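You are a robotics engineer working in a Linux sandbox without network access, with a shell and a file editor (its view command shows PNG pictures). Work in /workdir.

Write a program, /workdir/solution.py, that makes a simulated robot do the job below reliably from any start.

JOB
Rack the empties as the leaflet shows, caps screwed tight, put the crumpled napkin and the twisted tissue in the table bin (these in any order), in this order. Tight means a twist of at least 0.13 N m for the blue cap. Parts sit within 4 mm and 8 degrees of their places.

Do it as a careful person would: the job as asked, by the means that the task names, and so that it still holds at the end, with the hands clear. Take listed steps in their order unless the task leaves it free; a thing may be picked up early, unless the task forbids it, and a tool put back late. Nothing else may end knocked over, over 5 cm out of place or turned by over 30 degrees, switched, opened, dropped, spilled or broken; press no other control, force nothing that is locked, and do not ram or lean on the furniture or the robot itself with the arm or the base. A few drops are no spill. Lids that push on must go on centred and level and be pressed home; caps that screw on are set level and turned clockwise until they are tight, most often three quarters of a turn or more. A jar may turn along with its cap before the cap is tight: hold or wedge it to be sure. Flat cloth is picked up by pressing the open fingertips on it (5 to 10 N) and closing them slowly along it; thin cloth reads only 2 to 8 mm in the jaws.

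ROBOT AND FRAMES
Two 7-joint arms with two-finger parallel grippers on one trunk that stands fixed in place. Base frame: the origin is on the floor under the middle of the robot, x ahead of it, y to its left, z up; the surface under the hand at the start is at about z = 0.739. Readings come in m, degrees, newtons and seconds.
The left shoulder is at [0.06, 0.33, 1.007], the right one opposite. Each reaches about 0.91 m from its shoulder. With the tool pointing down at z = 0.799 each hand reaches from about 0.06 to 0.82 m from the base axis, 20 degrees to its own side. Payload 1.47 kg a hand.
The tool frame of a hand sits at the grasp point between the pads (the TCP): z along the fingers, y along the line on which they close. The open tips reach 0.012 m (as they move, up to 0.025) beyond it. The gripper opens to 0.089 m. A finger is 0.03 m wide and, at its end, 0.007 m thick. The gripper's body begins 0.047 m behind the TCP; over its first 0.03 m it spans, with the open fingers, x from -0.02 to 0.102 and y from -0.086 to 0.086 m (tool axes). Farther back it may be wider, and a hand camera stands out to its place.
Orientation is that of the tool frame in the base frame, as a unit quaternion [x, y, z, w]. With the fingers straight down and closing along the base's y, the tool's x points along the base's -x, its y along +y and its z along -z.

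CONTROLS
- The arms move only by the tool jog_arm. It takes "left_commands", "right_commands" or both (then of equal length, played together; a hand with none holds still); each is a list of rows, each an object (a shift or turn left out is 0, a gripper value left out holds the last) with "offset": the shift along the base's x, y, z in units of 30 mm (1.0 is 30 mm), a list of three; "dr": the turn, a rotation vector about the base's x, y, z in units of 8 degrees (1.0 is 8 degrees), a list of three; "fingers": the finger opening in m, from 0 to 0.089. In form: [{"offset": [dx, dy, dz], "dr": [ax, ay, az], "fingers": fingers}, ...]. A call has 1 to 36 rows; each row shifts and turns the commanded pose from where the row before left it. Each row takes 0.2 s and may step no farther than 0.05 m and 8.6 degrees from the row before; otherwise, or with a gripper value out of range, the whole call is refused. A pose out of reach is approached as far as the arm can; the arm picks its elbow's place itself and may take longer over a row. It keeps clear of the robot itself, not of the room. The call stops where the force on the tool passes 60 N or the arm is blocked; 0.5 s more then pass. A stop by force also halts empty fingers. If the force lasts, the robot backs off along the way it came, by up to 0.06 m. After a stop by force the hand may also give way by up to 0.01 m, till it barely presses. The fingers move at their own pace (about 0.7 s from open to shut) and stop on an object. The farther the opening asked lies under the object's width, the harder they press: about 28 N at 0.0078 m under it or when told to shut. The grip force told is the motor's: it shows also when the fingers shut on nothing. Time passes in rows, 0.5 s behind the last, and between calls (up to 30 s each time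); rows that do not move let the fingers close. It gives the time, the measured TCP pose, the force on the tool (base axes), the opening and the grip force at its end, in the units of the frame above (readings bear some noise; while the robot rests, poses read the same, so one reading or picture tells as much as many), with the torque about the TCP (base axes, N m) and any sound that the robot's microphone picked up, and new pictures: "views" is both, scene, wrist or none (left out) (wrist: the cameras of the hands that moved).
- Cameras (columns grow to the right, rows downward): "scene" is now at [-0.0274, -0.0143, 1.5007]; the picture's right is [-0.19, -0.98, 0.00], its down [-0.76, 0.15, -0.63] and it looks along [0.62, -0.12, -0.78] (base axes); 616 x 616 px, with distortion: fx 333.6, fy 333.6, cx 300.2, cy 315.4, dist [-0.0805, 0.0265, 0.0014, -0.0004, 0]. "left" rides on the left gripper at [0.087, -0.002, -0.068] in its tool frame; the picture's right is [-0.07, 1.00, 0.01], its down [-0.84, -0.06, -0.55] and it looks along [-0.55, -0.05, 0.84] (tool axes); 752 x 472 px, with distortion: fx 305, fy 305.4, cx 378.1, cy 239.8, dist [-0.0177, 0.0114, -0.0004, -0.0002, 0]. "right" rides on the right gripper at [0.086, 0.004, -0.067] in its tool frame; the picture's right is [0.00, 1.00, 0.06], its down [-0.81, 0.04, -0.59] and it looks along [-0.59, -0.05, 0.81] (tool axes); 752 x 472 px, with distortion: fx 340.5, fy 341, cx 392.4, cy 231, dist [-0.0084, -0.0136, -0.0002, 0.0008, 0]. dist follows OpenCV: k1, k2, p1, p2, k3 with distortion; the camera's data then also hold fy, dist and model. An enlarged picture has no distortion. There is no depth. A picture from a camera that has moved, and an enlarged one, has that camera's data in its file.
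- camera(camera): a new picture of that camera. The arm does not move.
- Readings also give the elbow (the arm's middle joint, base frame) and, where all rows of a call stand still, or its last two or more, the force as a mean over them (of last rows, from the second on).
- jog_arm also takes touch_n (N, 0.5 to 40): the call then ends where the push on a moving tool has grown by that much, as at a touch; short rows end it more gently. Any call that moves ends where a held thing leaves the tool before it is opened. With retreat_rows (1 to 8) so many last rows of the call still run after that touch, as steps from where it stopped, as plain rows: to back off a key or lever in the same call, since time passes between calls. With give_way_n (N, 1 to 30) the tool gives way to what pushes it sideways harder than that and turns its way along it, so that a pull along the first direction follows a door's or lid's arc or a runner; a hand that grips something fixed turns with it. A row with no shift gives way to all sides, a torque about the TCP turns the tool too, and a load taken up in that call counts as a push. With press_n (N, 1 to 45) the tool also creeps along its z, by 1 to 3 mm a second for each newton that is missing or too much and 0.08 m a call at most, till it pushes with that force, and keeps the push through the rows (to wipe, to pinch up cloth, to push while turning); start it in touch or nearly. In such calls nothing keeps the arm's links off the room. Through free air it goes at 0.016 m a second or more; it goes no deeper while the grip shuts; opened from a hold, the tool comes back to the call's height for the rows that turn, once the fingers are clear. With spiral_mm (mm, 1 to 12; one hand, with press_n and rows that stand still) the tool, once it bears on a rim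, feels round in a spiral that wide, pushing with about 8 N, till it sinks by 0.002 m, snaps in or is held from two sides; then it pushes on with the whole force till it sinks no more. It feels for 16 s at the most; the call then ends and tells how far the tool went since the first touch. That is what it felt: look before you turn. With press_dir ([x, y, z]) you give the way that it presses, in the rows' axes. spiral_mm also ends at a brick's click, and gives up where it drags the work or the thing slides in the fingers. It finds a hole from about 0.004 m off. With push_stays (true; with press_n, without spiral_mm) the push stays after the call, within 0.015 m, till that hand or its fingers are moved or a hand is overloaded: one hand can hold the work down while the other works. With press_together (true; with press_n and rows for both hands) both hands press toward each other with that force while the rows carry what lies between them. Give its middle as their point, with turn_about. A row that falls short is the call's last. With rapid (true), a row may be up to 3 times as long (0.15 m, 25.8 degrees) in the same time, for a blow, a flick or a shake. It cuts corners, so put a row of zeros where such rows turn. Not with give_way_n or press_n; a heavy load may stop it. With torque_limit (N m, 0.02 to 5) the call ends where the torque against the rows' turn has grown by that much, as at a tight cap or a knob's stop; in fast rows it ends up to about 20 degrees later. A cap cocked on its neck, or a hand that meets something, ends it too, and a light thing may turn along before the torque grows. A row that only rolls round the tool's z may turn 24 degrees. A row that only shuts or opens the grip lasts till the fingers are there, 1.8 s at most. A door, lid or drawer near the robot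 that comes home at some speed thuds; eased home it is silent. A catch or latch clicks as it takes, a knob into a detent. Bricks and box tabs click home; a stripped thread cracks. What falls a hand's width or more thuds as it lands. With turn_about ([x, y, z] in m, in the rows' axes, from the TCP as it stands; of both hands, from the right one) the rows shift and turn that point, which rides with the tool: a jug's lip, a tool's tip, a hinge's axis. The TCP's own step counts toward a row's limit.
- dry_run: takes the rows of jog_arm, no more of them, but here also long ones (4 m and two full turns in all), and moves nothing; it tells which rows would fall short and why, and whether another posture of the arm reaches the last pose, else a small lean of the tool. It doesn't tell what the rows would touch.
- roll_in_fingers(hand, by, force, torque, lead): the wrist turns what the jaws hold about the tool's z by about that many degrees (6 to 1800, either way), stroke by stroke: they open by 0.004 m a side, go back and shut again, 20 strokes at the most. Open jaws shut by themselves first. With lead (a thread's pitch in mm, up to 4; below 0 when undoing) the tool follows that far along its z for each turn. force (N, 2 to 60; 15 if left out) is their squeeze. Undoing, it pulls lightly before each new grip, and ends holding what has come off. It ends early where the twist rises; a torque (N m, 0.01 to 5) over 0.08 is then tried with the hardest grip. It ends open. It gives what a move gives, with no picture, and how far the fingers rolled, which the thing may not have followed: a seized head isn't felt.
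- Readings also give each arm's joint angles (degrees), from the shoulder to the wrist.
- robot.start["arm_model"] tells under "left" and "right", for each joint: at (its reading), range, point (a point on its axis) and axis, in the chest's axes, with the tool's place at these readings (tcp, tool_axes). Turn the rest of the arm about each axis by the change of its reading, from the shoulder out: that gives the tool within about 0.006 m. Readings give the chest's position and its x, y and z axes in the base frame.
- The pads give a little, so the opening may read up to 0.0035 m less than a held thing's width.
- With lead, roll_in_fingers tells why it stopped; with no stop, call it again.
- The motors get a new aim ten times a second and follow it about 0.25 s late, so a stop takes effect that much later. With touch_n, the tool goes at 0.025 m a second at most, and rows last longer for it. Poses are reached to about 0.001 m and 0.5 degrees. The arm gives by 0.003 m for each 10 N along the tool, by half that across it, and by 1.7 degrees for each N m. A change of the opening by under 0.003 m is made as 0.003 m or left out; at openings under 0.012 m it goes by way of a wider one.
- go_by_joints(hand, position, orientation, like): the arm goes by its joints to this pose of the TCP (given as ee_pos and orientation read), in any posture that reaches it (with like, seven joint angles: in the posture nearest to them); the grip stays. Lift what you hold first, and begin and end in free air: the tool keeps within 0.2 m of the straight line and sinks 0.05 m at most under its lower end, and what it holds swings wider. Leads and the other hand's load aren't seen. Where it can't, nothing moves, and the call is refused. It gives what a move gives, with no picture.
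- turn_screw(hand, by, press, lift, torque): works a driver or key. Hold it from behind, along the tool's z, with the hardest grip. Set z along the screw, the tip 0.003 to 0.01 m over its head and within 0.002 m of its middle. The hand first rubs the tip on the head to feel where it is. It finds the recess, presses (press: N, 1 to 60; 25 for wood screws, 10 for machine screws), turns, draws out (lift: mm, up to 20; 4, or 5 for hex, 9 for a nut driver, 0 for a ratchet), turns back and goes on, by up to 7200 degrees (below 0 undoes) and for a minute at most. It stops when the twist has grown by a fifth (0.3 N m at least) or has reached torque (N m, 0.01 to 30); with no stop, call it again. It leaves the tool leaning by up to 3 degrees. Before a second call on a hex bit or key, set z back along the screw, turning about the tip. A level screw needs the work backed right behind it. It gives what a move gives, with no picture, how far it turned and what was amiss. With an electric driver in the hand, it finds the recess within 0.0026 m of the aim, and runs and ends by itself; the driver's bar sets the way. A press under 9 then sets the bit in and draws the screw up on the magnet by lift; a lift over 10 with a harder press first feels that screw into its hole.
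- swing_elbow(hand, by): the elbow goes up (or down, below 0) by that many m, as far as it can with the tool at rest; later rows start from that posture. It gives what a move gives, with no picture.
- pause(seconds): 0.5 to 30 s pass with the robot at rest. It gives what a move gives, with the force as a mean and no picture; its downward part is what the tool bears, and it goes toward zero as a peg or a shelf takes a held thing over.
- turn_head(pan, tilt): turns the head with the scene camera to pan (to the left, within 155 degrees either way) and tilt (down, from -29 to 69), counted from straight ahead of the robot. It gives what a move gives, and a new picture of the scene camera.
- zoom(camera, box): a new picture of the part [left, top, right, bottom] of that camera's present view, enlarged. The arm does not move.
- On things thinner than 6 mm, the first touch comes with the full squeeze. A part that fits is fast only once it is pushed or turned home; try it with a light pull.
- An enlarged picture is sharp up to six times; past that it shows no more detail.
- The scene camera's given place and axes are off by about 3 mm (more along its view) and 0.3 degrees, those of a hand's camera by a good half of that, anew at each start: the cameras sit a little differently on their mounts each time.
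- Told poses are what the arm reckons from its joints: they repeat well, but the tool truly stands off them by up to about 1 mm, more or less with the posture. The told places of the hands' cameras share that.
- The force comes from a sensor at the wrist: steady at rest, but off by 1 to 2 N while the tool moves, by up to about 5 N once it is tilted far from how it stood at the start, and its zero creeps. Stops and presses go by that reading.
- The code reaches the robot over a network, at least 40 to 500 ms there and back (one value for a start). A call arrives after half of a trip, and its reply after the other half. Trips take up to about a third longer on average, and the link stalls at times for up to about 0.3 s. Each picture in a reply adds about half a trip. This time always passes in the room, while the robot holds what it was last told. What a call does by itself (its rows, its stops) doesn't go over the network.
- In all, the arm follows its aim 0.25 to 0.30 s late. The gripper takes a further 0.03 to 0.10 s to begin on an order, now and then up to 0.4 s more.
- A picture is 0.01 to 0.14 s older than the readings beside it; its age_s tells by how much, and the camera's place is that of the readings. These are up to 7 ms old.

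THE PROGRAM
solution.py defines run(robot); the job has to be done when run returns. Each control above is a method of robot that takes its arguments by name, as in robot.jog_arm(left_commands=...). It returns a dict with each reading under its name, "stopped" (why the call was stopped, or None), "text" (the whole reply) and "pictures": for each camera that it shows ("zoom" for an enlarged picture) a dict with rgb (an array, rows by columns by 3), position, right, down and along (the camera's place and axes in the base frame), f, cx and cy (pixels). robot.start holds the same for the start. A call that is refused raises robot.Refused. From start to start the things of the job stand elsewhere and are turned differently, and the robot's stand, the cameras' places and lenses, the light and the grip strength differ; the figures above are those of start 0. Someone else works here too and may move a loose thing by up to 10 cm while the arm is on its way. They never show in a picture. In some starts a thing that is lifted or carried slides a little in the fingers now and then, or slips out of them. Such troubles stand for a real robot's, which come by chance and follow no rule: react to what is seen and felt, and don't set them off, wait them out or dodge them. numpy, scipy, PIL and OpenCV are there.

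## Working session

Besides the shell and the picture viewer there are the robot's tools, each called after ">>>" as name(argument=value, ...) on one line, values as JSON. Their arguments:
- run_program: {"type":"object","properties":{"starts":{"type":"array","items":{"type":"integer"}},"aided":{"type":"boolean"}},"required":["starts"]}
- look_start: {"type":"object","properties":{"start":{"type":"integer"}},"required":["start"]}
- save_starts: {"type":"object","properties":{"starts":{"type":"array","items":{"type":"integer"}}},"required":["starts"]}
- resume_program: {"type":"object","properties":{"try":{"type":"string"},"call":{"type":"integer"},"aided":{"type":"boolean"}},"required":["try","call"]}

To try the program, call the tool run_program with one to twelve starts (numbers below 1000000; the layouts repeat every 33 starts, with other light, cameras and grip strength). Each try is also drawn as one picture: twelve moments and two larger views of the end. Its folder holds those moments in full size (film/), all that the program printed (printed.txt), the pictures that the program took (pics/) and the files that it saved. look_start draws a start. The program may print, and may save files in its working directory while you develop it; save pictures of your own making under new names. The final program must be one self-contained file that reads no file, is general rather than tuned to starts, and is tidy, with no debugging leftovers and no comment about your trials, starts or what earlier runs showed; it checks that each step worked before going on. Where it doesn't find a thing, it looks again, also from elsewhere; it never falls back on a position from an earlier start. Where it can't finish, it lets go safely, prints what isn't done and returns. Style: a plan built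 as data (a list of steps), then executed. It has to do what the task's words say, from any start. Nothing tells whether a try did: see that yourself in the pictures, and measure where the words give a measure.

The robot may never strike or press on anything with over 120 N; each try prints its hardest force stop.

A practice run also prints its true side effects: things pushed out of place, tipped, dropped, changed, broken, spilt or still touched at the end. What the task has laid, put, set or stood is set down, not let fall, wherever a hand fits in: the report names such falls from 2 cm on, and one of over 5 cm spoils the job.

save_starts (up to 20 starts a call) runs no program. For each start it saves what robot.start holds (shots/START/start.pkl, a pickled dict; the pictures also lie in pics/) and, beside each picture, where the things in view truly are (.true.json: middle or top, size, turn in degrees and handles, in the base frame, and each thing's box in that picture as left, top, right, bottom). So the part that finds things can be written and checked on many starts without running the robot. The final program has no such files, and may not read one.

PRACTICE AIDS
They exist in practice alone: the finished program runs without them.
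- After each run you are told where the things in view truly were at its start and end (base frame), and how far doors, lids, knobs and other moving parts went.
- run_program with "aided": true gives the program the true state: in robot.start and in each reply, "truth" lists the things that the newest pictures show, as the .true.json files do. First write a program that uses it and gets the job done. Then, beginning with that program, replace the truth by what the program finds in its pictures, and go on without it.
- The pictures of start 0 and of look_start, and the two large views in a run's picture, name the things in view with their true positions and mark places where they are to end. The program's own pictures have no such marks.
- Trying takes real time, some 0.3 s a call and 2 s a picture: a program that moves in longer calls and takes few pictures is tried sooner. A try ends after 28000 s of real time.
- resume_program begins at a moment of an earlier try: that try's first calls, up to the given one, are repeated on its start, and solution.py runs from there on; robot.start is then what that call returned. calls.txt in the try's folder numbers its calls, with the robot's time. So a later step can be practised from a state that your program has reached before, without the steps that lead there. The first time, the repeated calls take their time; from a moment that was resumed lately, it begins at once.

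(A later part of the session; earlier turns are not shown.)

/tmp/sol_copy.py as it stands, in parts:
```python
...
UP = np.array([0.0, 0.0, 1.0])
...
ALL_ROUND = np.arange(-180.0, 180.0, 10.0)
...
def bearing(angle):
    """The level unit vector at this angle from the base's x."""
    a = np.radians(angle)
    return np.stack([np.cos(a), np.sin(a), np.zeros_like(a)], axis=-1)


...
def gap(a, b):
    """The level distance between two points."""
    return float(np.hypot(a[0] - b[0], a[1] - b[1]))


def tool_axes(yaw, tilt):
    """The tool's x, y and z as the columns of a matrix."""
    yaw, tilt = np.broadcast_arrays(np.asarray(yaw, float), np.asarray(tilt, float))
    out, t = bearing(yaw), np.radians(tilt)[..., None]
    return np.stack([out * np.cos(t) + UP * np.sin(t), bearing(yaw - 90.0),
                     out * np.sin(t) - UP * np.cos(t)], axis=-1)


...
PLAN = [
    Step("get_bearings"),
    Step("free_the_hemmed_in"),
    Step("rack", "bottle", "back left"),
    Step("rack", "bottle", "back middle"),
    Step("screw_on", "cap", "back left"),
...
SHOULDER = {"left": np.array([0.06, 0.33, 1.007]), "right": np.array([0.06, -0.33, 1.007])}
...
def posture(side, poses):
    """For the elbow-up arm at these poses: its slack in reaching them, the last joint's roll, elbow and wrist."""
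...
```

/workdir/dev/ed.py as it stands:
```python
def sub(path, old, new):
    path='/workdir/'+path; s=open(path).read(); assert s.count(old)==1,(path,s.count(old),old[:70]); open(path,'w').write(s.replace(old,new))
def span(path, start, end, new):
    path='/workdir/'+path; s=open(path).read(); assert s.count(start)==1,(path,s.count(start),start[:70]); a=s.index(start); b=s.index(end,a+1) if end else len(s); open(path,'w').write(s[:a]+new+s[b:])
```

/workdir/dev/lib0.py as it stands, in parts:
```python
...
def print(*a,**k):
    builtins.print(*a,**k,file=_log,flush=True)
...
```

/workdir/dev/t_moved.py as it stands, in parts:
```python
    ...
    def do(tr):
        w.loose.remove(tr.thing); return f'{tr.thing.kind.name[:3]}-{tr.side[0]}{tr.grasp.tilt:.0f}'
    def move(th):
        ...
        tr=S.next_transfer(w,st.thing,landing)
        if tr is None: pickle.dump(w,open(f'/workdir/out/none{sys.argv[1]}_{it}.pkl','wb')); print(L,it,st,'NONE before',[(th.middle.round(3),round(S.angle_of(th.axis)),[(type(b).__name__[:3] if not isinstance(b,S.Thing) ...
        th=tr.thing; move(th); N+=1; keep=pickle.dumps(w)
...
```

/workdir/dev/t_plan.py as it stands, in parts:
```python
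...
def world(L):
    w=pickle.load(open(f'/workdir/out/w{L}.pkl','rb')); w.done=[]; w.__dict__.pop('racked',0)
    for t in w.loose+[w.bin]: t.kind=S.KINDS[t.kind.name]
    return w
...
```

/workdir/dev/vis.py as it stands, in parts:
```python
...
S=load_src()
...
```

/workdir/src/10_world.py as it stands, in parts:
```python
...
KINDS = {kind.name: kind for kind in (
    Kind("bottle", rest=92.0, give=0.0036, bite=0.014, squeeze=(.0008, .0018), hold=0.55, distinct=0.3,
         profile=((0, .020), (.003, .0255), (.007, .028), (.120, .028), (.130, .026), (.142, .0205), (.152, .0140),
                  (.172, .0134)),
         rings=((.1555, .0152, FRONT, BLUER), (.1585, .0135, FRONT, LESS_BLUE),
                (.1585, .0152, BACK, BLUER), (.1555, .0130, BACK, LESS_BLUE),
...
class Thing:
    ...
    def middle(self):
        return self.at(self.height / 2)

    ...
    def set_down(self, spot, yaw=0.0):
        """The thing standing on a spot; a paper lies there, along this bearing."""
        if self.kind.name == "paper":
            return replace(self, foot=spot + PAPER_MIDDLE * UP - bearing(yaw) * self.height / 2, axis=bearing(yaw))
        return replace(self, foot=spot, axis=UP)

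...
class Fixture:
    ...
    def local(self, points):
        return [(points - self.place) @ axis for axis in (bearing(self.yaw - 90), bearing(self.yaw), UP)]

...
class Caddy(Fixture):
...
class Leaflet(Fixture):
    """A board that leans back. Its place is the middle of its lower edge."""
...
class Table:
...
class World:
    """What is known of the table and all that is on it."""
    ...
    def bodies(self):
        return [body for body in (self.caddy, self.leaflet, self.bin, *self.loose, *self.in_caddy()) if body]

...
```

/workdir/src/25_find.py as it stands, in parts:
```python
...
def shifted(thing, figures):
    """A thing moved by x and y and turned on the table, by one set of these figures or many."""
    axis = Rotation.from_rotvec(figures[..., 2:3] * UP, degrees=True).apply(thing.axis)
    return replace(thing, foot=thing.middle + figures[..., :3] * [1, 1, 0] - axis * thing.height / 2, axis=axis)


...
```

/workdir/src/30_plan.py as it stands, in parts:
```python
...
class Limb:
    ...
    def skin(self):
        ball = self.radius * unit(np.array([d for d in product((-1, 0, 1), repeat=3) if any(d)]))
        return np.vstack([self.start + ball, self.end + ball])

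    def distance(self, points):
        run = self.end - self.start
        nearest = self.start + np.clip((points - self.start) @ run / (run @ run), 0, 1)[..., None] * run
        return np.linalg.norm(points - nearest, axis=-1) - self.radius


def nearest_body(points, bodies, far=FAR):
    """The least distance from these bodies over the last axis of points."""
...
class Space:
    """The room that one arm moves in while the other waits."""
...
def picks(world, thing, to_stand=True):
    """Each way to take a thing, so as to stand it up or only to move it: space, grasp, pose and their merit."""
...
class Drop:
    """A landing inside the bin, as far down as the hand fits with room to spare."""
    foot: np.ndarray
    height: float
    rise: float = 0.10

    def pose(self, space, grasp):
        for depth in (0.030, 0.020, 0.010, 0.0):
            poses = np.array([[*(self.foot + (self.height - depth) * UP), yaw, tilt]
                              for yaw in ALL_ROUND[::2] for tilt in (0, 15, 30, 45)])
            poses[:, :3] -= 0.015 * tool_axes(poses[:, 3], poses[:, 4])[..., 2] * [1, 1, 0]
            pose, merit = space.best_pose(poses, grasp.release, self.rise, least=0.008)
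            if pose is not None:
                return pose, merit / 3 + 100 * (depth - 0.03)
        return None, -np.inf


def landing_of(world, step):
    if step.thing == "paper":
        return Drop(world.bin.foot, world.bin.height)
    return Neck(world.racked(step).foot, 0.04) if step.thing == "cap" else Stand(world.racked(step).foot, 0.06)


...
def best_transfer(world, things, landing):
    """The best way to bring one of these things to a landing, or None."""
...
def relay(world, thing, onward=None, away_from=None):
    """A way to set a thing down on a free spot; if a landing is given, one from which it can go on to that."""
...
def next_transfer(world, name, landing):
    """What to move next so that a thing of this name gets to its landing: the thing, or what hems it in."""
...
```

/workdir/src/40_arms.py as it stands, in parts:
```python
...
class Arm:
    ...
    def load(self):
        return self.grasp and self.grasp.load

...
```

```bash
cd /workdir/dev && cat > t_bin.py <<'EOF'
from t_plan import *
for L in range(20):
    w=world(L); b=w.bin
    print(L,b.foot.round(3),b.scale.round(2),[round(S.gap(b.foot,s),3) for s in S.SHOULDER.values()],'leaflet',round(w.leaflet.distance(b.skin()).min(),3),'rel caddy',np.round(w.caddy.local(b.foot)[:2],3), 'table',w.table.centre.round(3),round(w.table.yaw,1), 'bin in table',np.round([(b.foot-w.table.centre)@S.bearing(w.table.yaw),(b.foot-w.table.centre)@S.bearing(w.table.yaw+90)],3),'caddy in table',np.round([(w.caddy.place-w.table.centre)@S.bearing(w.table.yaw),(w.caddy.place-w.table.centre)@S.bearing(w.table.yaw+90)],3))
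EOF
python3 t_bin.py; python3 - <<'EOF'
import json,glob
for f in sorted(glob.glob('/workdir/shots/22/pics/*.true.json')):
    d=json.load(open(f)); 
    for t in (d if isinstance(d,list) else d.get('things',d)): print(f[-20:],t)
EOF
```

```text
0 [0.69  0.076 0.738] [0.99 1.03] [0.679, 0.749] leaflet 0.104 rel caddy [-0.235  0.042] table [ 0.746 -0.137  0.738] -1.2 bin in table [-0.061  0.211] caddy in table [-0.095 -0.025]
1 [0.642 0.125 0.729] [0.97 1.04] [0.617, 0.739] leaflet 0.144 rel caddy [-0.258 -0.114] table [ 0.686 -0.149  0.729] -9.5 bin in table [-0.089  0.263] caddy in table [-0.077 -0.019]
2 [0.574 0.193 0.744] [1.02 0.96] [0.532, 0.733] leaflet 0.092 rel caddy [-0.246 -0.119] table [ 0.67  -0.057  0.744] 8.0 bin in table [-0.061  0.261] caddy in table [-0.075 -0.012]
3 [0.685 0.3   0.749] [1.03 1.01] [0.625, 0.887] leaflet 0.044 rel caddy [-0.102  0.227] table [0.724 0.032 0.749] 9.3 bin in table [0.005 0.271] caddy in table [-0.089  0.04 ]
4 [0.74  0.068 0.738] [1.02 0.94] [0.729, 0.788] leaflet 0.191 rel caddy [-0.283 -0.078] table [ 0.796 -0.199  0.738] -10.3 bin in table [-0.102  0.252] caddy in table [-0.111 -0.041]
5 [0.83  0.137 0.738] [1.1  1.02] [0.794, 0.901] leaflet 0.098 rel caddy [-0.172  0.272] table [ 0.772 -0.156  0.738] -15.5 bin in table [-0.022  0.298] caddy in table [-0.068 -0.02 ]
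6 [0.679 0.353 0.733] [0.95 0.99] [0.619, 0.922] leaflet 0.137 rel caddy [-0.225 -0.079] table [0.778 0.13  0.733] 10.7 bin in table [-0.057  0.238] caddy in table [-0.101  0.003]
7 [0.695 0.092 0.746] [1.08 0.93] [0.678, 0.762] leaflet 0.161 rel caddy [-0.189  0.225] table [ 0.7   -0.143  0.746] -10.5 bin in table [-0.047  0.23 ] caddy in table [-0.083 -0.061]
8 [0.749 0.21  0.735] [0.98 0.95] [0.699, 0.876] leaflet 0.136 rel caddy [-0.294  0.128] table [ 0.751 -0.069  0.735] -3.5 bin in table [-0.019  0.278] caddy in table [-0.116 -0.027]
9 [0.662 0.375 0.735] [0.97 0.94] [0.604, 0.927] leaflet 0.089 rel caddy [-0.245  0.047] table [0.783 0.138 0.735] 8.4 bin in table [-0.085  0.253] caddy in table [-0.093  0.003]
10 [0.589 0.167 0.747] [0.98 1.  ] [0.553, 0.726] leaflet 0.169 rel caddy [-0.271 -0.013] table [ 0.708 -0.073  0.747] -0.4 bin in table [-0.121  0.239] caddy in table [-0.108 -0.033]
11 [0.775 0.405 0.736] [1.06 0.95] [0.719, 1.025] leaflet 0.22 rel caddy [-0.438 -0.08 ] table [0.772 0.025 0.736] 5.0 bin in table [0.036 0.378] caddy in table [-0.09  -0.048]
12 [0.708 0.194 0.747] [1.04 1.01] [0.662, 0.833] leaflet 0.102 rel caddy [-0.259  0.116] table [ 0.764 -0.042  0.747] -5.1 bin in table [-0.077  0.23 ] caddy in table [-0.098 -0.053]
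13 [ 0.739 -0.209  0.746] [1.02 0.94] [0.867, 0.69] leaflet 0.11 rel caddy [-0.251 -0.005] table [ 0.676 -0.465  0.746] -38.1 bin in table [-0.109  0.24 ] caddy in table [-0.103 -0.011]
14 [ 0.808 -0.012  0.729] [1.01 0.94] [0.822, 0.813] leaflet 0.134 rel caddy [-0.176  0.203] table [ 0.745 -0.282  0.729] -13.4 bin in table [-0.001  0.278] caddy in table [-0.063  0.016]
15 [0.648 0.164 0.733] [1.04 0.98] [0.611, 0.768] leaflet 0.057 rel caddy [-0.242  0.104] table [ 0.72  -0.103  0.733] -2.4 bin in table [-0.083  0.264] caddy in table [-0.091  0.001]
16 [0.654 0.22  0.74 ] [1.  0.9] [0.605, 0.81] leaflet 0.122 rel caddy [-0.234 -0.023] table [0.722 0.027 0.74 ] 6.1 bin in table [-0.047  0.198] caddy in table [-0.088 -0.033]
17 [0.77  0.183 0.744] [1.07 1.04] [0.725, 0.876] leaflet 0.089 rel caddy [-0.264  0.153] table [ 0.812 -0.071  0.744] 0.4 bin in table [-0.04   0.254] caddy in table [-0.103 -0.044]
18 [0.758 0.076 0.736] [0.99 1.05] [0.743, 0.807] leaflet 0.091 rel caddy [-0.234 -0.016] table [ 0.78  -0.16   0.736] -14.7 bin in table [-0.081  0.222] caddy in table [-0.072 -0.013]
19 [0.651 0.297 0.733] [1.07 1.  ] [0.592, 0.861] leaflet 0.18 rel caddy [-0.312 -0.019] table [0.739 0.032 0.733] 4.4 bin in table [-0.068  0.271] caddy in table [-0.131 -0.036]
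s/000_left.true.json {'name': 'drained bottle', 'centre': [0.612, -0.398, 0.822], 'size': [0.06, 0.06, 0.183], 'yaw': -34.0, 'tilt': 0, 'foot_top_z': [0.73, 0.913], 'box': [-14, 278, 45, 357]}
s/000_left.true.json {'name': 'drained bottle', 'centre': [0.491, -0.524, 0.758], 'size': [0.06, 0.06, 0.183], 'yaw': 153.0, 'tilt': 92, 'foot_top_z': [0.718, 0.797]}
s/000_left.true.json {'name': 'drained can', 'centre': [0.677, -0.517, 0.802], 'size': [0.056, 0.056, 0.143], 'yaw': -121.0, 'tilt': 0, 'foot_top_z': [0.73, 0.873]}
s/000_left.true.json {'name': 'used tumbler', 'centre': [0.489, 0.014, 0.777], 'size': [0.062, 0.06, 0.094], 'yaw': 20.0, 'tilt': 0, 'foot_top_z': [0.73, 0.824], 'box': [289, 191, 348, 271]}
s/000_left.true.json {'name': 'used tumbler', 'centre': [0.605, -0.709, 0.777], 'size': [0.062, 0.06, 0.094], 'yaw': 110.0, 'tilt': 0, 'foot_top_z': [0.73, 0.824]}
s/000_left.true.json {'name': 'paper cup', 'centre': [0.659, 0.222, 0.769], 'size': [0.062, 0.06, 0.077], 'yaw': 116.0, 'tilt': 0, 'foot_top_z': [0.73, 0.807], 'box': [449, 299, 495, 364]}
s/000_left.true.json {'name': 'blue cap', 'centre': [0.463, -0.17, 0.738], 'size': [0.035, 0.035, 0.016], 'yaw': -145.0, 'tilt': 0, 'foot_top_z': [0.73, 0.746], 'box': [153, 178, 189, 210]}
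s/000_left.true.json {'name': 'blue cap', 'centre': [0.476, -0.052, 0.738], 'size': [0.035, 0.035, 0.016], 'yaw': 37.0, 'tilt': 0, 'foot_top_z': [0.73, 0.746], 'box': [255, 188, 286, 219]}
s/000_left.true.json {'name': 'crumpled napkin', 'centre': [0.544, 0.213, 0.744], 'corners': [[0.577, 0.191, 0.739], [0.531, 0.249, 0.755], [0.521, 0.238, 0.741], [0.57, 0.182, 0.745]], 'top_z': 0.762, 'box': [436, 230, 513, 278]}
s/000_left.true.json {'name': 'table bin', 'top': [0.868, 0.052, 0.737], 'size': [0.079, 0.079], 'yaw': -18.0}
s/000_left.true.json {'name': 'twisted tissue', 'centre': [0.551, 0.089, 0.742], 'corners': [[0.579, 0.105, 0.744], [0.563, 0.113, 0.744], [0.525, 0.074, 0.744], [0.544, 0.066, 0.738]], 'top_z': 0.756, 'box': [359, 230, 401, 278]}
s/000_left.true.json {'name': 'clearing caddy', 'centre': [0.641, -0.205, 0.752], 'size': [0.287, 0.192, 0.043], 'yaw': -100.0, 'tilt': 0, 'foot_top_z': [0.73, 0.773], 'box': [25, 234, 283, 387]}
s/000_left.true.json {'name': 'leaflet', 'centre': [0.866, -0.278, 0.866], 'size': [0.428, 0.196, 0.271], 'yaw': -97.0, 'tilt': 0, 'foot_top_z': [0.73, 1.001], 'box': [-22, 363, 291, 483]}
/000_right.true.json {'name': 'drained bottle', 'centre': [0.612, -0.398, 0.822], 'size': [0.06, 0.06, 0.183], 'yaw': -34.0, 'tilt': 0, 'foot_top_z': [0.73, 0.913], 'box': [290, 233, 367, 403]}
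/000_right.true.json {'name': 'drained bottle', 'centre': [0.491, -0.524, 0.758], 'size': [0.06, 0.06, 0.183], 'yaw': 153.0, 'tilt': 92, 'foot_top_z': [0.718, 0.797], 'box': [78, 77, 293, 219]}
/000_right.true.json {'name': 'drained can', 'centre': [0.677, -0.517, 0.802], 'size': [0.056, 0.056, 0.143], 'yaw': -121.0, 'tilt': 0, 'foot_top_z': [0.73, 0.873], 'box': [203, 283, 269, 386]}
/000_right.true.json {'name': 'used tumbler', 'centre': [0.489, 0.014, 0.777], 'size': [0.062, 0.06, 0.094], 'yaw': 20.0, 'tilt': 0, 'foot_top_z': [0.73, 0.824], 'box': [732, 118, 779, 193]}
/000_right.true.json {'name': 'used tumbler', 'centre': [0.605, -0.709, 0.777], 'size': [0.062, 0.06, 0.094], 'yaw': 110.0, 'tilt': 0, 'foot_top_z': [0.73, 0.824], 'box': [-20, 227, 100, 321]}
/000_right.true.json {'name': 'paper cup', 'centre': [0.659, 0.222, 0.769], 'size': [0.062, 0.06, 0.077], 'yaw': 116.0, 'tilt': 0, 'foot_top_z': [0.73, 0.807]}
/000_right.true.json {'name': 'blue cap', 'centre': [0.463, -0.17, 0.738], 'size': [0.035, 0.035, 0.016], 'yaw': -145.0, 'tilt': 0, 'foot_top_z': [0.73, 0.746], 'box': [558, 98, 605, 141]}
/000_right.true.json {'name': 'blue cap', 'centre': [0.476, -0.052, 0.738], 'size': [0.035, 0.035, 0.016], 'yaw': 37.0, 'tilt': 0, 'foot_top_z': [0.73, 0.746], 'box': [680, 113, 731, 155]}
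/000_right.true.json {'name': 'crumpled napkin', 'centre': [0.544, 0.213, 0.744], 'corners': [[0.577, 0.191, 0.739], [0.531, 0.249, 0.755], [0.521, 0.238, 0.741], [0.57, 0.182, 0.745]], 'top_z': 0.762}
/000_right.true.json {'name': 'table bin', 'top': [0.868, 0.052, 0.737], 'size': [0.079, 0.079], 'yaw': -18.0}
/000_right.true.json {'name': 'twisted tissue', 'centre': [0.551, 0.089, 0.742], 'corners': [[0.579, 0.105, 0.744], [0.563, 0.113, 0.744], [0.525, 0.074, 0.744], [0.544, 0.066, 0.738]], 'top_z': 0.756}
/000_right.true.json {'name': 'clearing caddy', 'centre': [0.641, -0.205, 0.752], 'size': [0.287, 0.192, 0.043], 'yaw': -100.0, 'tilt': 0, 'foot_top_z': [0.73, 0.773], 'box': [371, 178, 696, 375]}
/000_right.true.json {'name': 'leaflet', 'centre': [0.866, -0.278, 0.866], 'size': [0.428, 0.196, 0.271], 'yaw': -97.0, 'tilt': 0, 'foot_top_z': [0.73, 1.001], 'box': [255, 337, 619, 488]}
/000_scene.true.json {'name': 'drained bottle', 'centre': [0.612, -0.398, 0.822], 'size': [0.06, 0.06, 0.183], 'yaw': -34.0, 'tilt': 0, 'foot_top_z': [0.73, 0.913], 'box': [377, 287, 403, 342]}
/000_scene.true.json {'name': 'drained bottle', 'centre': [0.491, -0.524, 0.758], 'size': [0.06, 0.06, 0.183], 'yaw': 153.0, 'tilt': 92, 'foot_top_z': [0.718, 0.797], 'box': [414, 337, 480, 368]}
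/000_scene.true.json {'name': 'drained can', 'centre': [0.677, -0.517, 0.802], 'size': [0.056, 0.056, 0.143], 'yaw': -121.0, 'tilt': 0, 'foot_top_z': [0.73, 0.873], 'box': [404, 283, 427, 319]}
/000_scene.true.json {'name': 'used tumbler', 'centre': [0.489, 0.014, 0.777], 'size': [0.062, 0.06, 0.094], 'yaw': 20.0, 'tilt': 0, 'foot_top_z': [0.73, 0.824], 'box': [237, 370, 266, 410]}
/000_scene.true.json {'name': 'used tumbler', 'centre': [0.605, -0.709, 0.777], 'size': [0.062, 0.06, 0.094], 'yaw': 110.0, 'tilt': 0, 'foot_top_z': [0.73, 0.824], 'box': [467, 289, 494, 322]}
/000_scene.true.json {'name': 'paper cup', 'centre': [0.659, 0.222, 0.769], 'size': [0.062, 0.06, 0.077], 'yaw': 116.0, 'tilt': 0, 'foot_top_z': [0.73, 0.807], 'box': [154, 340, 183, 374]}
/000_scene.true.json {'name': 'blue cap', 'centre': [0.463, -0.17, 0.738], 'size': [0.035, 0.035, 0.016], 'yaw': -145.0, 'tilt': 0, 'foot_top_z': [0.73, 0.746], 'box': [321, 385, 335, 399]}
/000_scene.true.json {'name': 'blue cap', 'centre': [0.476, -0.052, 0.738], 'size': [0.035, 0.035, 0.016], 'yaw': 37.0, 'tilt': 0, 'foot_top_z': [0.73, 0.746], 'box': [275, 391, 289, 406]}
/000_scene.true.json {'name': 'crumpled napkin', 'centre': [0.544, 0.213, 0.744], 'corners': [[0.577, 0.191, 0.739], [0.531, 0.249, 0.755], [0.521, 0.238, 0.741], [0.57, 0.182, 0.745]], 'top_z': 0.762, 'box': [152, 380, 193, 412]}
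/000_scene.true.json {'name': 'table bin', 'top': [0.868, 0.052, 0.737], 'size': [0.079, 0.079], 'yaw': -18.0}
/000_scene.true.json {'name': 'twisted tissue', 'centre': [0.551, 0.089, 0.742], 'corners': [[0.579, 0.105, 0.744], [0.563, 0.113, 0.744], [0.525, 0.074, 0.744], [0.544, 0.066, 0.738]], 'top_z': 0.756, 'box': [212, 376, 235, 397]}
/000_scene.true.json {'name': 'clearing caddy', 'centre': [0.641, -0.205, 0.752], 'size': [0.287, 0.192, 0.043], 'yaw': -100.0, 'tilt': 0, 'foot_top_z': [0.73, 0.773], 'box': [272, 307, 378, 371]}
/000_scene.true.json {'name': 'leaflet', 'centre': [0.866, -0.278, 0.866], 'size': [0.428, 0.196, 0.271], 'yaw': -97.0, 'tilt': 0, 'foot_top_z': [0.73, 1.001], 'box': [252, 206, 394, 315]}
```

```bash
cd /workdir/dev && cat > t_bin.py <<'EOF'
from t_plan import *
def w22(binxy=(0.868,0.052)):
    w=world(14); z=0.730; s=1.063
    w.table=S.Table(np.array([0.74,-0.22,z]),-8.0,w.table.half)
    w.caddy=S.Caddy(np.array([.641,-.205,z]),-10.0,s)
    w.leaflet=S.Leaflet(np.array([.866,-.278,z])-.098*S.bearing(-7.0),-7.0,1.02)
    w.bin=S.Thing(S.KINDS['bin'],np.array([*binxy,z]),S.UP,np.array([1.0,1.0]))
    P=lambda c,a,l:S.Thing(S.KINDS['paper'],np.array([*c,z+.015])-S.bearing(a)*l/2,S.bearing(a),np.array([l,.018]))
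    w.loose=[P((.544,.213),128.,.085),P((.551,.089),45.,.065)]
    w.done=S.PLAN[:10]
    return w
if __name__=='__main__':
  for r in (.76,.78,.80,.82,.84,.854,.87,.88,.89,.90,.91,.92,.93):
    for sc in ((1,1),(1.1,.9)):
        p=S.SHOULDER['left']+r*S.bearing(-19.0); w=w22(p[:2]); w.bin.scale=np.array(sc); t0=time.time()
        L=S.landing_of(w,S.PLAN[10]); tr=S.best_transfer(w,w.loose,L)
        if tr:
            pose,m=L.pose(S.Space(w,tr.side),tr.grasp)
            print(r,sc,tr.side,tr.grasp.tilt,'short',round(S.gap(pose,p),3),'depth',round(w.bin.height+w.level-pose[2],3),pose[3:],round(m,2),round(time.time()-t0,1))
        else: print(r,sc,None,round(time.time()-t0,1))
EOF
python3 t_bin.py
```

```text
0.76 (1, 1) left 0.0 short 0.004 depth 0.02 [-20.  15.] -1.52 5.5
0.76 (1.1, 0.9) left 0.0 short 0.007 depth 0.0 [-20.  30.] -3.46 7.7
0.78 (1, 1) left 0.0 short 0.007 depth 0.01 [-20.  30.] -2.51 5.2
0.78 (1.1, 0.9) left 0.0 short 0.007 depth 0.0 [-20.  30.] -3.45 7.2
0.8 (1, 1) left 0.0 short 0.007 depth 0.01 [-20.  30.] -2.51 4.8
0.8 (1.1, 0.9) left 0.0 short 0.007 depth 0.0 [-20.  30.] -3.45 6.6
0.82 (1, 1) left 0.0 short 0.007 depth 0.01 [-20.  30.] -2.51 4.7
0.82 (1.1, 0.9) None 5.5
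0.84 (1, 1) left 0.0 short 0.011 depth 0.0 [ 0. 45.] -3.5 4.4
0.84 (1.1, 0.9) None 4.9
0.854 (1, 1) left 0.0 short 0.011 depth 0.0 [-20.  45.] -3.45 4.2
0.854 (1.1, 0.9) None 4.4
0.87 (1, 1) None 4.0
0.87 (1.1, 0.9) None 3.9
0.88 (1, 1) None 3.9
0.88 (1.1, 0.9) None 3.8
0.89 (1, 1) None 3.8
0.89 (1.1, 0.9) None 3.7
0.9 (1, 1) None 3.6
0.9 (1.1, 0.9) None 3.7
0.91 (1, 1) None 3.6
0.91 (1.1, 0.9) None 3.6
0.92 (1, 1) None 3.5
0.92 (1.1, 0.9) None 3.5
0.93 (1, 1) None 3.5
0.93 (1.1, 0.9) None 3.5
```

```bash
cd /workdir/dev && python3 - <<'EOF'
from ed import sub
sub('src/30_plan.py','''    """A landing inside the bin, as far down as the hand fits with room to spare."""
    foot: np.ndarray
    height: float
    rise: float = 0.10

    def pose(self, space, grasp):
        for depth in (0.030, 0.020, 0.010, 0.0):
            poses = np.array([[*(self.foot + (self.height - depth) * UP), yaw, tilt]
                              for yaw in ALL_ROUND[::2] for tilt in (0, 15, 30, 45)])
            poses[:, :3] -= 0.015 * tool_axes(poses[:, 3], poses[:, 4])[..., 2] * [1, 1, 0]
''','''    """A landing in the bin's mouth, as far down and as near its middle as the hand gets with room to spare."""
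    foot: np.ndarray
    height: float
    rise: float = 0.10

    def pose(self, space, grasp):
        for depth in (0.03, 0.02, 0.01, 0.0, -0.01, -0.02, -0.03):
            poses = np.array([[*(self.foot + (self.height - depth) * UP), yaw, tilt]
                              for yaw in ALL_ROUND[::2] for tilt in (0, 15, 30, 45, 60)])
            short = np.interp(depth, [-0.03, -0.01], [0.05, 0.015])
            poses[:, :3] -= short * tool_axes(poses[:, 3], poses[:, 4])[..., 2] * [1, 1, 0]
''')
EOF
python3 t_bin.py; cat mkexp; cat exp/soft.py; cat wrap.py
```

```text
0.76 (1, 1) left 0.0 short 0.004 depth 0.02 [-20.  15.] -1.52 5.2
0.76 (1.1, 0.9) left 0.0 short 0.007 depth 0.0 [-20.  30.] -3.46 7.6
0.78 (1, 1) left 0.0 short 0.007 depth 0.01 [-20.  30.] -2.51 4.7
0.78 (1.1, 0.9) left 0.0 short 0.007 depth 0.0 [-20.  30.] -3.45 6.6
0.8 (1, 1) left 0.0 short 0.007 depth 0.01 [-20.  30.] -2.51 4.1
0.8 (1.1, 0.9) left 0.0 short 0.007 depth 0.0 [-20.  30.] -3.45 6.0
0.82 (1, 1) left 0.0 short 0.007 depth 0.01 [-20.  30.] -2.51 4.9
0.82 (1.1, 0.9) left 0.0 short 0.011 depth -0.01 [ 0. 45.] -4.5 5.6
0.84 (1, 1) left 0.0 short 0.011 depth 0.0 [ 0. 45.] -3.5 4.7
0.84 (1.1, 0.9) left 0.0 short 0.011 depth -0.01 [-20.  45.] -4.44 6.3
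0.854 (1, 1) left 0.0 short 0.011 depth 0.0 [-20.  45.] -3.45 4.4
0.854 (1.1, 0.9) left 0.0 short 0.011 depth -0.01 [-20.  45.] -4.44 5.0
0.87 (1, 1) left 0.0 short 0.011 depth 0.0 [-20.  45.] -3.45 5.1
0.87 (1.1, 0.9) left 0.0 short 0.023 depth -0.02 [-20.  45.] -5.42 5.2
0.88 (1, 1) left 0.0 short 0.023 depth -0.02 [-20.  45.] -5.11 5.8
0.88 (1.1, 0.9) left 0.0 short 0.023 depth -0.02 [-20.  45.] -5.42 5.7
0.89 (1, 1) None 5.7
0.89 (1.1, 0.9) None 5.4
0.9 (1, 1) None 5.5
0.9 (1.1, 0.9) None 5.7
0.91 (1, 1) None 5.7
0.91 (1.1, 0.9) None 5.6
0.92 (1, 1) None 5.8
0.92 (1.1, 0.9) None 5.7
0.93 (1, 1) None 5.5
0.93 (1.1, 0.9) None 5.4
#!/bin/bash
# dev/mkexp NAME : src + dev/exp/NAME.py (defines run) + logging hooks
cd /workdir; cat src/*.py dev/exp/$1.py dev/wrap.py > solution.py; python3 -m py_compile solution.py; rm -rf __pycache__


def run(robot):
    job = Job(robot)
    for i in (0, 1, 2, 3, 6):
        if not job.carry_out(PLAN[i]):
            break


# ===== practice logging (not part of the final program) =====
import sys as _sys
_sys.path.insert(0, '/workdir/dev')
import hooks as _hooks
run = _hooks.install(globals())
```

```bash
cd /workdir/dev && python3 - <<'EOF'
from t_plan import *
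rs=np.arange(.6,.95,.002)
for tilt in (30,40,45,48,52,56,60,65,70):
    o=[]
    for z in (.85,.87,.89,.92,.95,.97,1.0):
        poses=np.array([[*(S.SHOULDER['left']+r*S.bearing(-20.0))[:2],z,-20,tilt] for r in rs])
        sl=S.posture('left',poses)[0]
        o.append(round(rs[sl>0].max(),3))
    print(tilt,o)
EOF
```

```text
30 [np.float64(0.82), np.float64(0.82), np.float64(0.818), np.float64(0.814), np.float64(0.81), np.float64(0.804), np.float64(0.798)]
40 [np.float64(0.848), np.float64(0.848), np.float64(0.848), np.float64(0.846), np.float64(0.842), np.float64(0.84), np.float64(0.834)]
45 [np.float64(0.858), np.float64(0.86), np.float64(0.86), np.float64(0.858), np.float64(0.856), np.float64(0.854), np.float64(0.85)]Traceback (most recent call last):
  File "<stdin>", line 8, in <module>
    return umr_maximum(a, axis, None, out, keepdims, initial, where)
ValueError: zero-size array to reduction operation maximum which has no identity
```

```bash
cd /workdir/dev && python3 - <<'EOF'
from ed import sub
sub('src/30_plan.py','for tilt in (0, 15, 30, 45, 60)])\n            short = np.interp(depth, [-0.03, -0.01], [0.05, 0.015])','for tilt in (0, 15, 30, 45)])\n            short = np.interp(depth, [-0.03, -0.01], [0.07, 0.02])')
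sub('src/30_plan.py','np.interp(depth, [-0.03, -0.01], [0.07, 0.02])','np.interp(depth, [-0.03, -0.008], [0.07, 0.015])')
EOF
sed -i 's/for r in (.76,.78,.80,.82,.84,.854,.87,.88,.89,.90,.91,.92,.93)/for r in (.84,.854,.87,.88,.89,.90,.91)/' t_bin.py; python3 t_bin.py
cat > t_mix.py <<'EOF'
from t_plan import *
import copy
rng=np.random.default_rng(int(sys.argv[1]))
W=[world(L) for L in range(20)]
def moved(b,src,dst):
    R=Rotation.from_rotvec((dst.yaw-src.yaw)*S.UP,degrees=True); b=copy.deepcopy(b)
    if isinstance(b,S.Thing):
        b.kind=S.KINDS[b.kind.name]; b.foot=dst.centre+R.apply(b.foot-src.centre); b.axis=R.apply(b.axis) if b.slant>1 else S.UP
    else: b.place=dst.centre+R.apply(b.place-src.centre); b.yaw+=dst.yaw-src.yaw
    return b
def make():
    A,B=(W[i] for i in rng.integers(20,size=2))
    T=S.Table(A.table.centre+[*rng.normal(0,.015,2),rng.normal(0,.003)],A.table.yaw+rng.normal(0,2),A.table.half)
    w=S.World(T,moved(B.caddy,B.table,T),moved(B.leaflet,B.table,T),moved(B.bin,B.table,T),[moved(t,B.table,T) for t in B.loose])
    for th in w.loose+[w.bin]:
        for _ in range(20):
            m=S.shifted(th,np.array([*rng.normal(0,.025,2),rng.normal(0,15)])); e=m.middle-T.centre
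            if abs(e@S.bearing(T.yaw))<T.half[0]-.05 and abs(e@S.bearing(T.yaw+90))<T.half[1]-.1 and S.nearest_body(m.skin(),[b for b in w.bodies() if b is not th])>.02:
                th.foot,th.axis=m.foot,m.axis; break
    return w
def about(w,th):
    return (th.kind.name,'lying' if th.toppled else '',th.middle.round(3).tolist(),f'r{min(S.gap(th.middle,s) for s in S.SHOULDER.values()):.3f}',[(type(b).__name__[:3] if not isinstance(b,S.Thing) else b.kind.name,round(float(b.distance(th.skin()).min()),3)) for b in w.bodies() if b is not th and b.distance(th.skin()).min()<.06])
def play(w):
    out=''
    def do(tr):
        w.loose.remove(tr.thing); return f'{tr.thing.kind.name[:3]}-{tr.side[0]}{tr.grasp.tilt:.0f}'
    for i,st in enumerate(S.PLAN):
        later=replace(w,loose=[],done=S.PLAN[:i])
        for th in [t for t in w.loose if t.kind.name==st.thing and not any(S.picks(later,t))]:
            tr=S.relay(w,th)
            if tr: out+=' early:'+do(tr); w.loose.append(th.set_down(tr.landing.foot))
    for st in S.PLAN:
        if not st.thing: continue
        landing=S.landing_of(w,st); out+=' '
        for _ in range(5):
            tr=S.next_transfer(w,st.thing,landing)
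            if tr is None: break
            out+=do(tr)
            if tr.landing is landing: break
            w.loose.append(tr.landing.lying if isinstance(tr.landing,S.Lay) else tr.thing.set_down(tr.landing.foot)); out+='>'
        if tr is None or tr.landing is not landing:
            return False,f'{st} FAIL {out} landing r{min(S.gap(landing.foot,s) for s in S.SHOULDER.values()):.3f} leaflet {w.leaflet.distance(landing.foot[None]+[0,0,.17])[0]:.3f} {[about(w,t) for t in w.loose if t.kind.name==st.thing]}'
        w.done.append(st)
    return True,out
if __name__=='__main__':
  bad=0
  for it in range(int(sys.argv[2])):
    w=make(); keep=pickle.dumps(w); t0=time.time()
    ok,out=play(w)
    if not ok:
        bad+=1; open(f'/workdir/out/mix{sys.argv[1]}_{it}.pkl','wb').write(keep); print(f'{sys.argv[1]}_{it}',out,flush=True)
  print('bad',bad,'of',it+1)
EOF
export OMP_NUM_THREADS=1 OPENBLAS_NUM_THREADS=1; (python3 t_mix.py 1 60 > /tmp/mix1 2>&1 &); (python3 t_mix.py 2 60 > /tmp/mix2 2>&1 &); sleep 420; cat /tmp/mix1 /tmp/mix2
```

```text
0.84 (1, 1) left 0.0 short 0.011 depth 0.0 [ 0. 45.] -3.5 3.9
0.84 (1.1, 0.9) None 6.4
0.854 (1, 1) left 0.0 short 0.011 depth 0.0 [-20.  45.] -3.45 3.7
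0.854 (1.1, 0.9) None 5.9
0.87 (1, 1) left 0.0 short 0.011 depth 0.0 [-20.  45.] -3.45 4.5
0.87 (1.1, 0.9) None 5.3
0.88 (1, 1) left 0.0 short 0.032 depth -0.02 [-20.  45.] -5.4 4.6
0.88 (1.1, 0.9) None 5.2
0.89 (1, 1) None 5.0
0.89 (1.1, 0.9) None 5.0
0.9 (1, 1) None 5.1
0.9 (1.1, 0.9) None 5.1
0.91 (1, 1) None 6.0
0.91 (1.1, 0.9) None 6.1
1_14 rack cup (front right) FAIL  bot-r0 bot-r-75>bot-r0 cap-r0 cap-r0 can-r0 gla-r8 gla-r32  landing r0.472 leaflet 0.260 [('cup', '', [0.976, -0.17, 0.779], 'r0.929', [])]
```

```bash
cd /workdir/dev && python3 - <<'EOF'
from ed import sub
sub('src/30_plan.py','''        for depth in (0.03, 0.02, 0.01, 0.0, -0.01, -0.02, -0.03):
''','''        for short, depth in product((0.015, 0.04, 0.065), np.linspace(0.03, -0.03, 7)):
''')
sub('src/30_plan.py','''            short = np.interp(depth, [-0.03, -0.008], [0.07, 0.015])
''','')
sub('src/30_plan.py','merit / 3 + 100 * (depth - 0.03)','merit / 3 + 100 * (depth - short - 0.015)')
EOF
python3 t_bin.py;  cat /tmp/mix1 /tmp/mix2
```

```text
0.84 (1, 1) left 0.0 short 0.011 depth 0.0 [ 0. 45.] -3.5 9.4
0.84 (1.1, 0.9) left 0.0 short 0.011 depth -0.01 [-20.  45.] -4.44 11.7
0.854 (1, 1) left 0.0 short 0.011 depth 0.0 [-20.  45.] -3.45 8.9
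0.854 (1.1, 0.9) left 0.0 short 0.011 depth -0.01 [-20.  45.] -4.44 10.9
0.87 (1, 1) left 0.0 short 0.011 depth 0.0 [-20.  45.] -3.45 14.9
0.87 (1.1, 0.9) left 0.0 short 0.028 depth -0.02 [-20.  45.] -8.05 15.3
0.88 (1, 1) left 0.0 short 0.028 depth -0.02 [-20.  45.] -7.79 13.9
0.88 (1.1, 0.9) None 20.2
0.89 (1, 1) left 0.0 short 0.046 depth -0.03 [-20.  45.] -11.44 19.0
0.89 (1.1, 0.9) None 17.0
0.9 (1, 1) None 18.1
0.9 (1.1, 0.9) None 17.4
0.91 (1, 1) None 17.7
0.91 (1.1, 0.9) None 18.0
1_14 rack cup (front right) FAIL  bot-r0 bot-r-75>bot-r0 cap-r0 cap-r0 can-r0 gla-r8 gla-r32  landing r0.472 leaflet 0.260 [('cup', '', [0.976, -0.17, 0.779], 'r0.929', [])]
1_25 rack cup (front right) FAIL  bot-r16 bot-r-65>bot-r8 cap-r16 cap-r8 can-r0 gla-r8 gla-l16  landing r0.571 leaflet 0.260 [('cup', '', [0.973, 0.253, 0.77], 'r0.916', [])]
1_30 rack can (back right) FAIL  bot-l16 bot-r57>bot-l16 cap-l16 cap-l16 cup-r24> landing r0.720 leaflet 0.279 [('can', '', [0.942, -0.021, 0.798], 'r0.934', [('Lea', 0.03)])]
2_24 throw away paper FAIL  bot-r0 bot-r-55>bot-r0 cap-r0 cap-r-10 can-r0 gla-r-10 gla-r16 cup-r0 pap-r0  landing r0.861 leaflet 0.244 [('paper', '', [0.72, 0.013, 0.76], 'r0.732', [])]
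```

```bash
cd /workdir/dev && python3 - <<'EOF'
from t_plan import *
o=[]
for L in range(20):
    w=world(L)
    for t in w.loose: o.append((round(min(S.gap(t.middle,s) for s in S.SHOULDER.values()),3),L,t.kind.name))
o.sort(); print(o[:8],o[-14:])
EOF
sleep 500; cat /tmp/mix1 /tmp/mix2
```

```text
[(0.29, 7, 'cap'), (0.325, 2, 'paper'), (0.337, 2, 'cap'), (0.354, 3, 'cup'), (0.356, 14, 'cap'), (0.357, 3, 'paper'), (0.357, 7, 'bottle'), (0.375, 13, 'bottle')] [(0.742, 19, 'glass'), (0.743, 8, 'glass'), (0.743, 13, 'paper'), (0.754, 17, 'glass'), (0.756, 2, 'can'), (0.761, 0, 'cup'), (0.77, 1, 'can'), (0.773, 11, 'can'), (0.775, 3, 'glass'), (0.781, 6, 'bottle'), (0.789, 19, 'bottle'), (0.82, 9, 'cup'), (0.849, 18, 'can'), (0.851, 13, 'glass')]
1_14 rack cup (front right) FAIL  bot-r0 bot-r-75>bot-r0 cap-r0 cap-r0 can-r0 gla-r8 gla-r32  landing r0.472 leaflet 0.260 [('cup', '', [0.976, -0.17, 0.779], 'r0.929', [])]
1_25 rack cup (front right) FAIL  bot-r16 bot-r-65>bot-r8 cap-r16 cap-r8 can-r0 gla-r8 gla-l16  landing r0.571 leaflet 0.260 [('cup', '', [0.973, 0.253, 0.77], 'r0.916', [])]
1_30 rack can (back right) FAIL  bot-l16 bot-r57>bot-l16 cap-l16 cap-l16 cup-r24> landing r0.720 leaflet 0.279 [('can', '', [0.942, -0.021, 0.798], 'r0.934', [('Lea', 0.03)])]
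1_32 throw away paper FAIL  bot-l24 bot-r57>bot-r24 cap-r24 cap-r24 can-r24 gla-r8 gla-l24 cup-r16 pap-l0  landing r0.848 leaflet 0.243 [('paper', '', [0.701, 0.301, 0.752], 'r0.641', [])]
1_39 rack glass (front middle) FAIL  bot-r0 bot-r57>bot-r0 cap-r0 cap-r-20 can-r0 gla-r-10  landing r0.508 leaflet 0.293 [('glass', '', [1.002, -0.152, 0.792], 'r0.959', [])]
2_24 throw away paper FAIL  bot-r0 bot-r-55>bot-r0 cap-r0 cap-r-10 can-r0 gla-r-10 gla-r16 cup-r0 pap-r0  landing r0.861 leaflet 0.244 [('paper', '', [0.72, 0.013, 0.76], 'r0.732', [])]
2_37 rack bottle (back middle) FAIL  bot-r-65>bot-l8 cup-r32> landing r0.727 leaflet 0.167 [('bottle', '', [0.962, -0.129, 0.821], 'r0.924', [])]
2_43 rack bottle (back middle) FAIL  bot-r0  landing r0.631 leaflet 0.248 [('bottle', 'lying', [0.233, -0.536, 0.777], 'r0.269', [])]
2_51 rack glass (front middle) FAIL  bot-l32 bot-r75>bot-r16 cap-l0 cap-l16 can-r8 gla-r8  landing r0.608 leaflet 0.365 [('glass', '', [0.908, -0.087, 0.772], 'r0.882', [('Lea', 0.037)])]
```

```bash
cd /workdir/dev && sleep 120; cat /tmp/mix1 /tmp/mix2 | grep -v "r0.9" | cut -c1-300; python3 - <<'EOF'
import sys; sys.argv=['',0]
from t_mix import *
for n in ('1_32','2_24','2_43'):
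    w=pickle.load(open(f'/workdir/out/mix{n}.pkl','rb'))
    print(n,w.bin.scale,about(w,w.bin),play(w))
EOF
```

```text
1_32 throw away paper FAIL  bot-l24 bot-r57>bot-r24 cap-r24 cap-r24 can-r24 gla-r8 gla-l24 cup-r16 pap-l0  landing r0.848 leaflet 0.243 [('paper', '', [0.701, 0.301, 0.752], 'r0.641', [])]
2_24 throw away paper FAIL  bot-r0 bot-r-55>bot-r0 cap-r0 cap-r-10 can-r0 gla-r-10 gla-r16 cup-r0 pap-r0  landing r0.861 leaflet 0.244 [('paper', '', [0.72, 0.013, 0.76], 'r0.732', [])]
2_43 rack bottle (back middle) FAIL  bot-r0  landing r0.631 leaflet 0.248 [('bottle', 'lying', [0.233, -0.536, 0.777], 'r0.269', [])]
2_51 rack glass (front middle) FAIL  bot-l32 bot-r75>bot-r16 cap-l0 cap-l16 can-r8 gla-r8  landing r0.608 leaflet 0.365 [('glass', '', [0.908, -0.087, 0.772], 'r0.882', [('Lea', 0.037)])]
bad 4 of 60
1_32 [1.0059 0.9412] ('bin', '', [0.873, 0.091, 0.802], 'r0.848', [('Cad', 0.053)]) (True, ' bot-l24 bot-r57>bot-r24 cap-r24 cap-r24 can-r24 gla-r8 gla-l24 cup-r16 pap-l0 pap-l0')
2_24 [1.0589 0.9472] ('bin', '', [0.917, -0.246, 0.814], 'r0.861', []) (True, ' bot-r0 bot-r-55>bot-r0 cap-r0 cap-r-10 can-r0 gla-r-10 gla-r16 cup-r0 pap-r0 pap-r16')
2_43 [1.0263 1.0143] ('bin', '', [0.867, -0.268, 0.814], 'r0.809', [('Lea', 0.046), ('can', 0.042)]) (False, "rack bottle (back middle) FAIL  bot-r0  landing r0.631 leaflet 0.248 [('bottle', 'lying', [0.233, -0.536, 0.777], 'r0.269', [])]")
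```

```bash
cd /workdir && pkill -f t_mix; cat /tmp/mix1 | tail -3 | cut -c1-250; dev/build; cat dev/flags 2>/dev/null
```

```text
1_32 throw away paper FAIL  bot-l24 bot-r57>bot-r24 cap-r24 cap-r24 can-r24 gla-r8 gla-l24 cup-r16 pap-l0  landing r0.848 leaflet 0.243 [('paper', '', [0.701, 0.301, 0.752], 'r0.641', [])]
1_39 rack glass (front middle) FAIL  bot-r0 bot-r57>bot-r0 cap-r0 cap-r-20 can-r0 gla-r-10  landing r0.508 leaflet 0.293 [('glass', '', [1.002, -0.152, 0.792], 'r0.959', [])]
1_54 throw away paper FAIL  bot-r0 bot-r-55>bot-r0 cap-r0 cap-r0 can-r0 gla-r8 gla-r16 cup-r16 pap-r0> landing r0.887 leaflet 0.298 [('paper', '', [0.651, 0.155, 0.747], 'r0.617', []), ('paper', '', [0.547, -0.106, 0.747], 'r0.536', [])]
2222 solution.py
```

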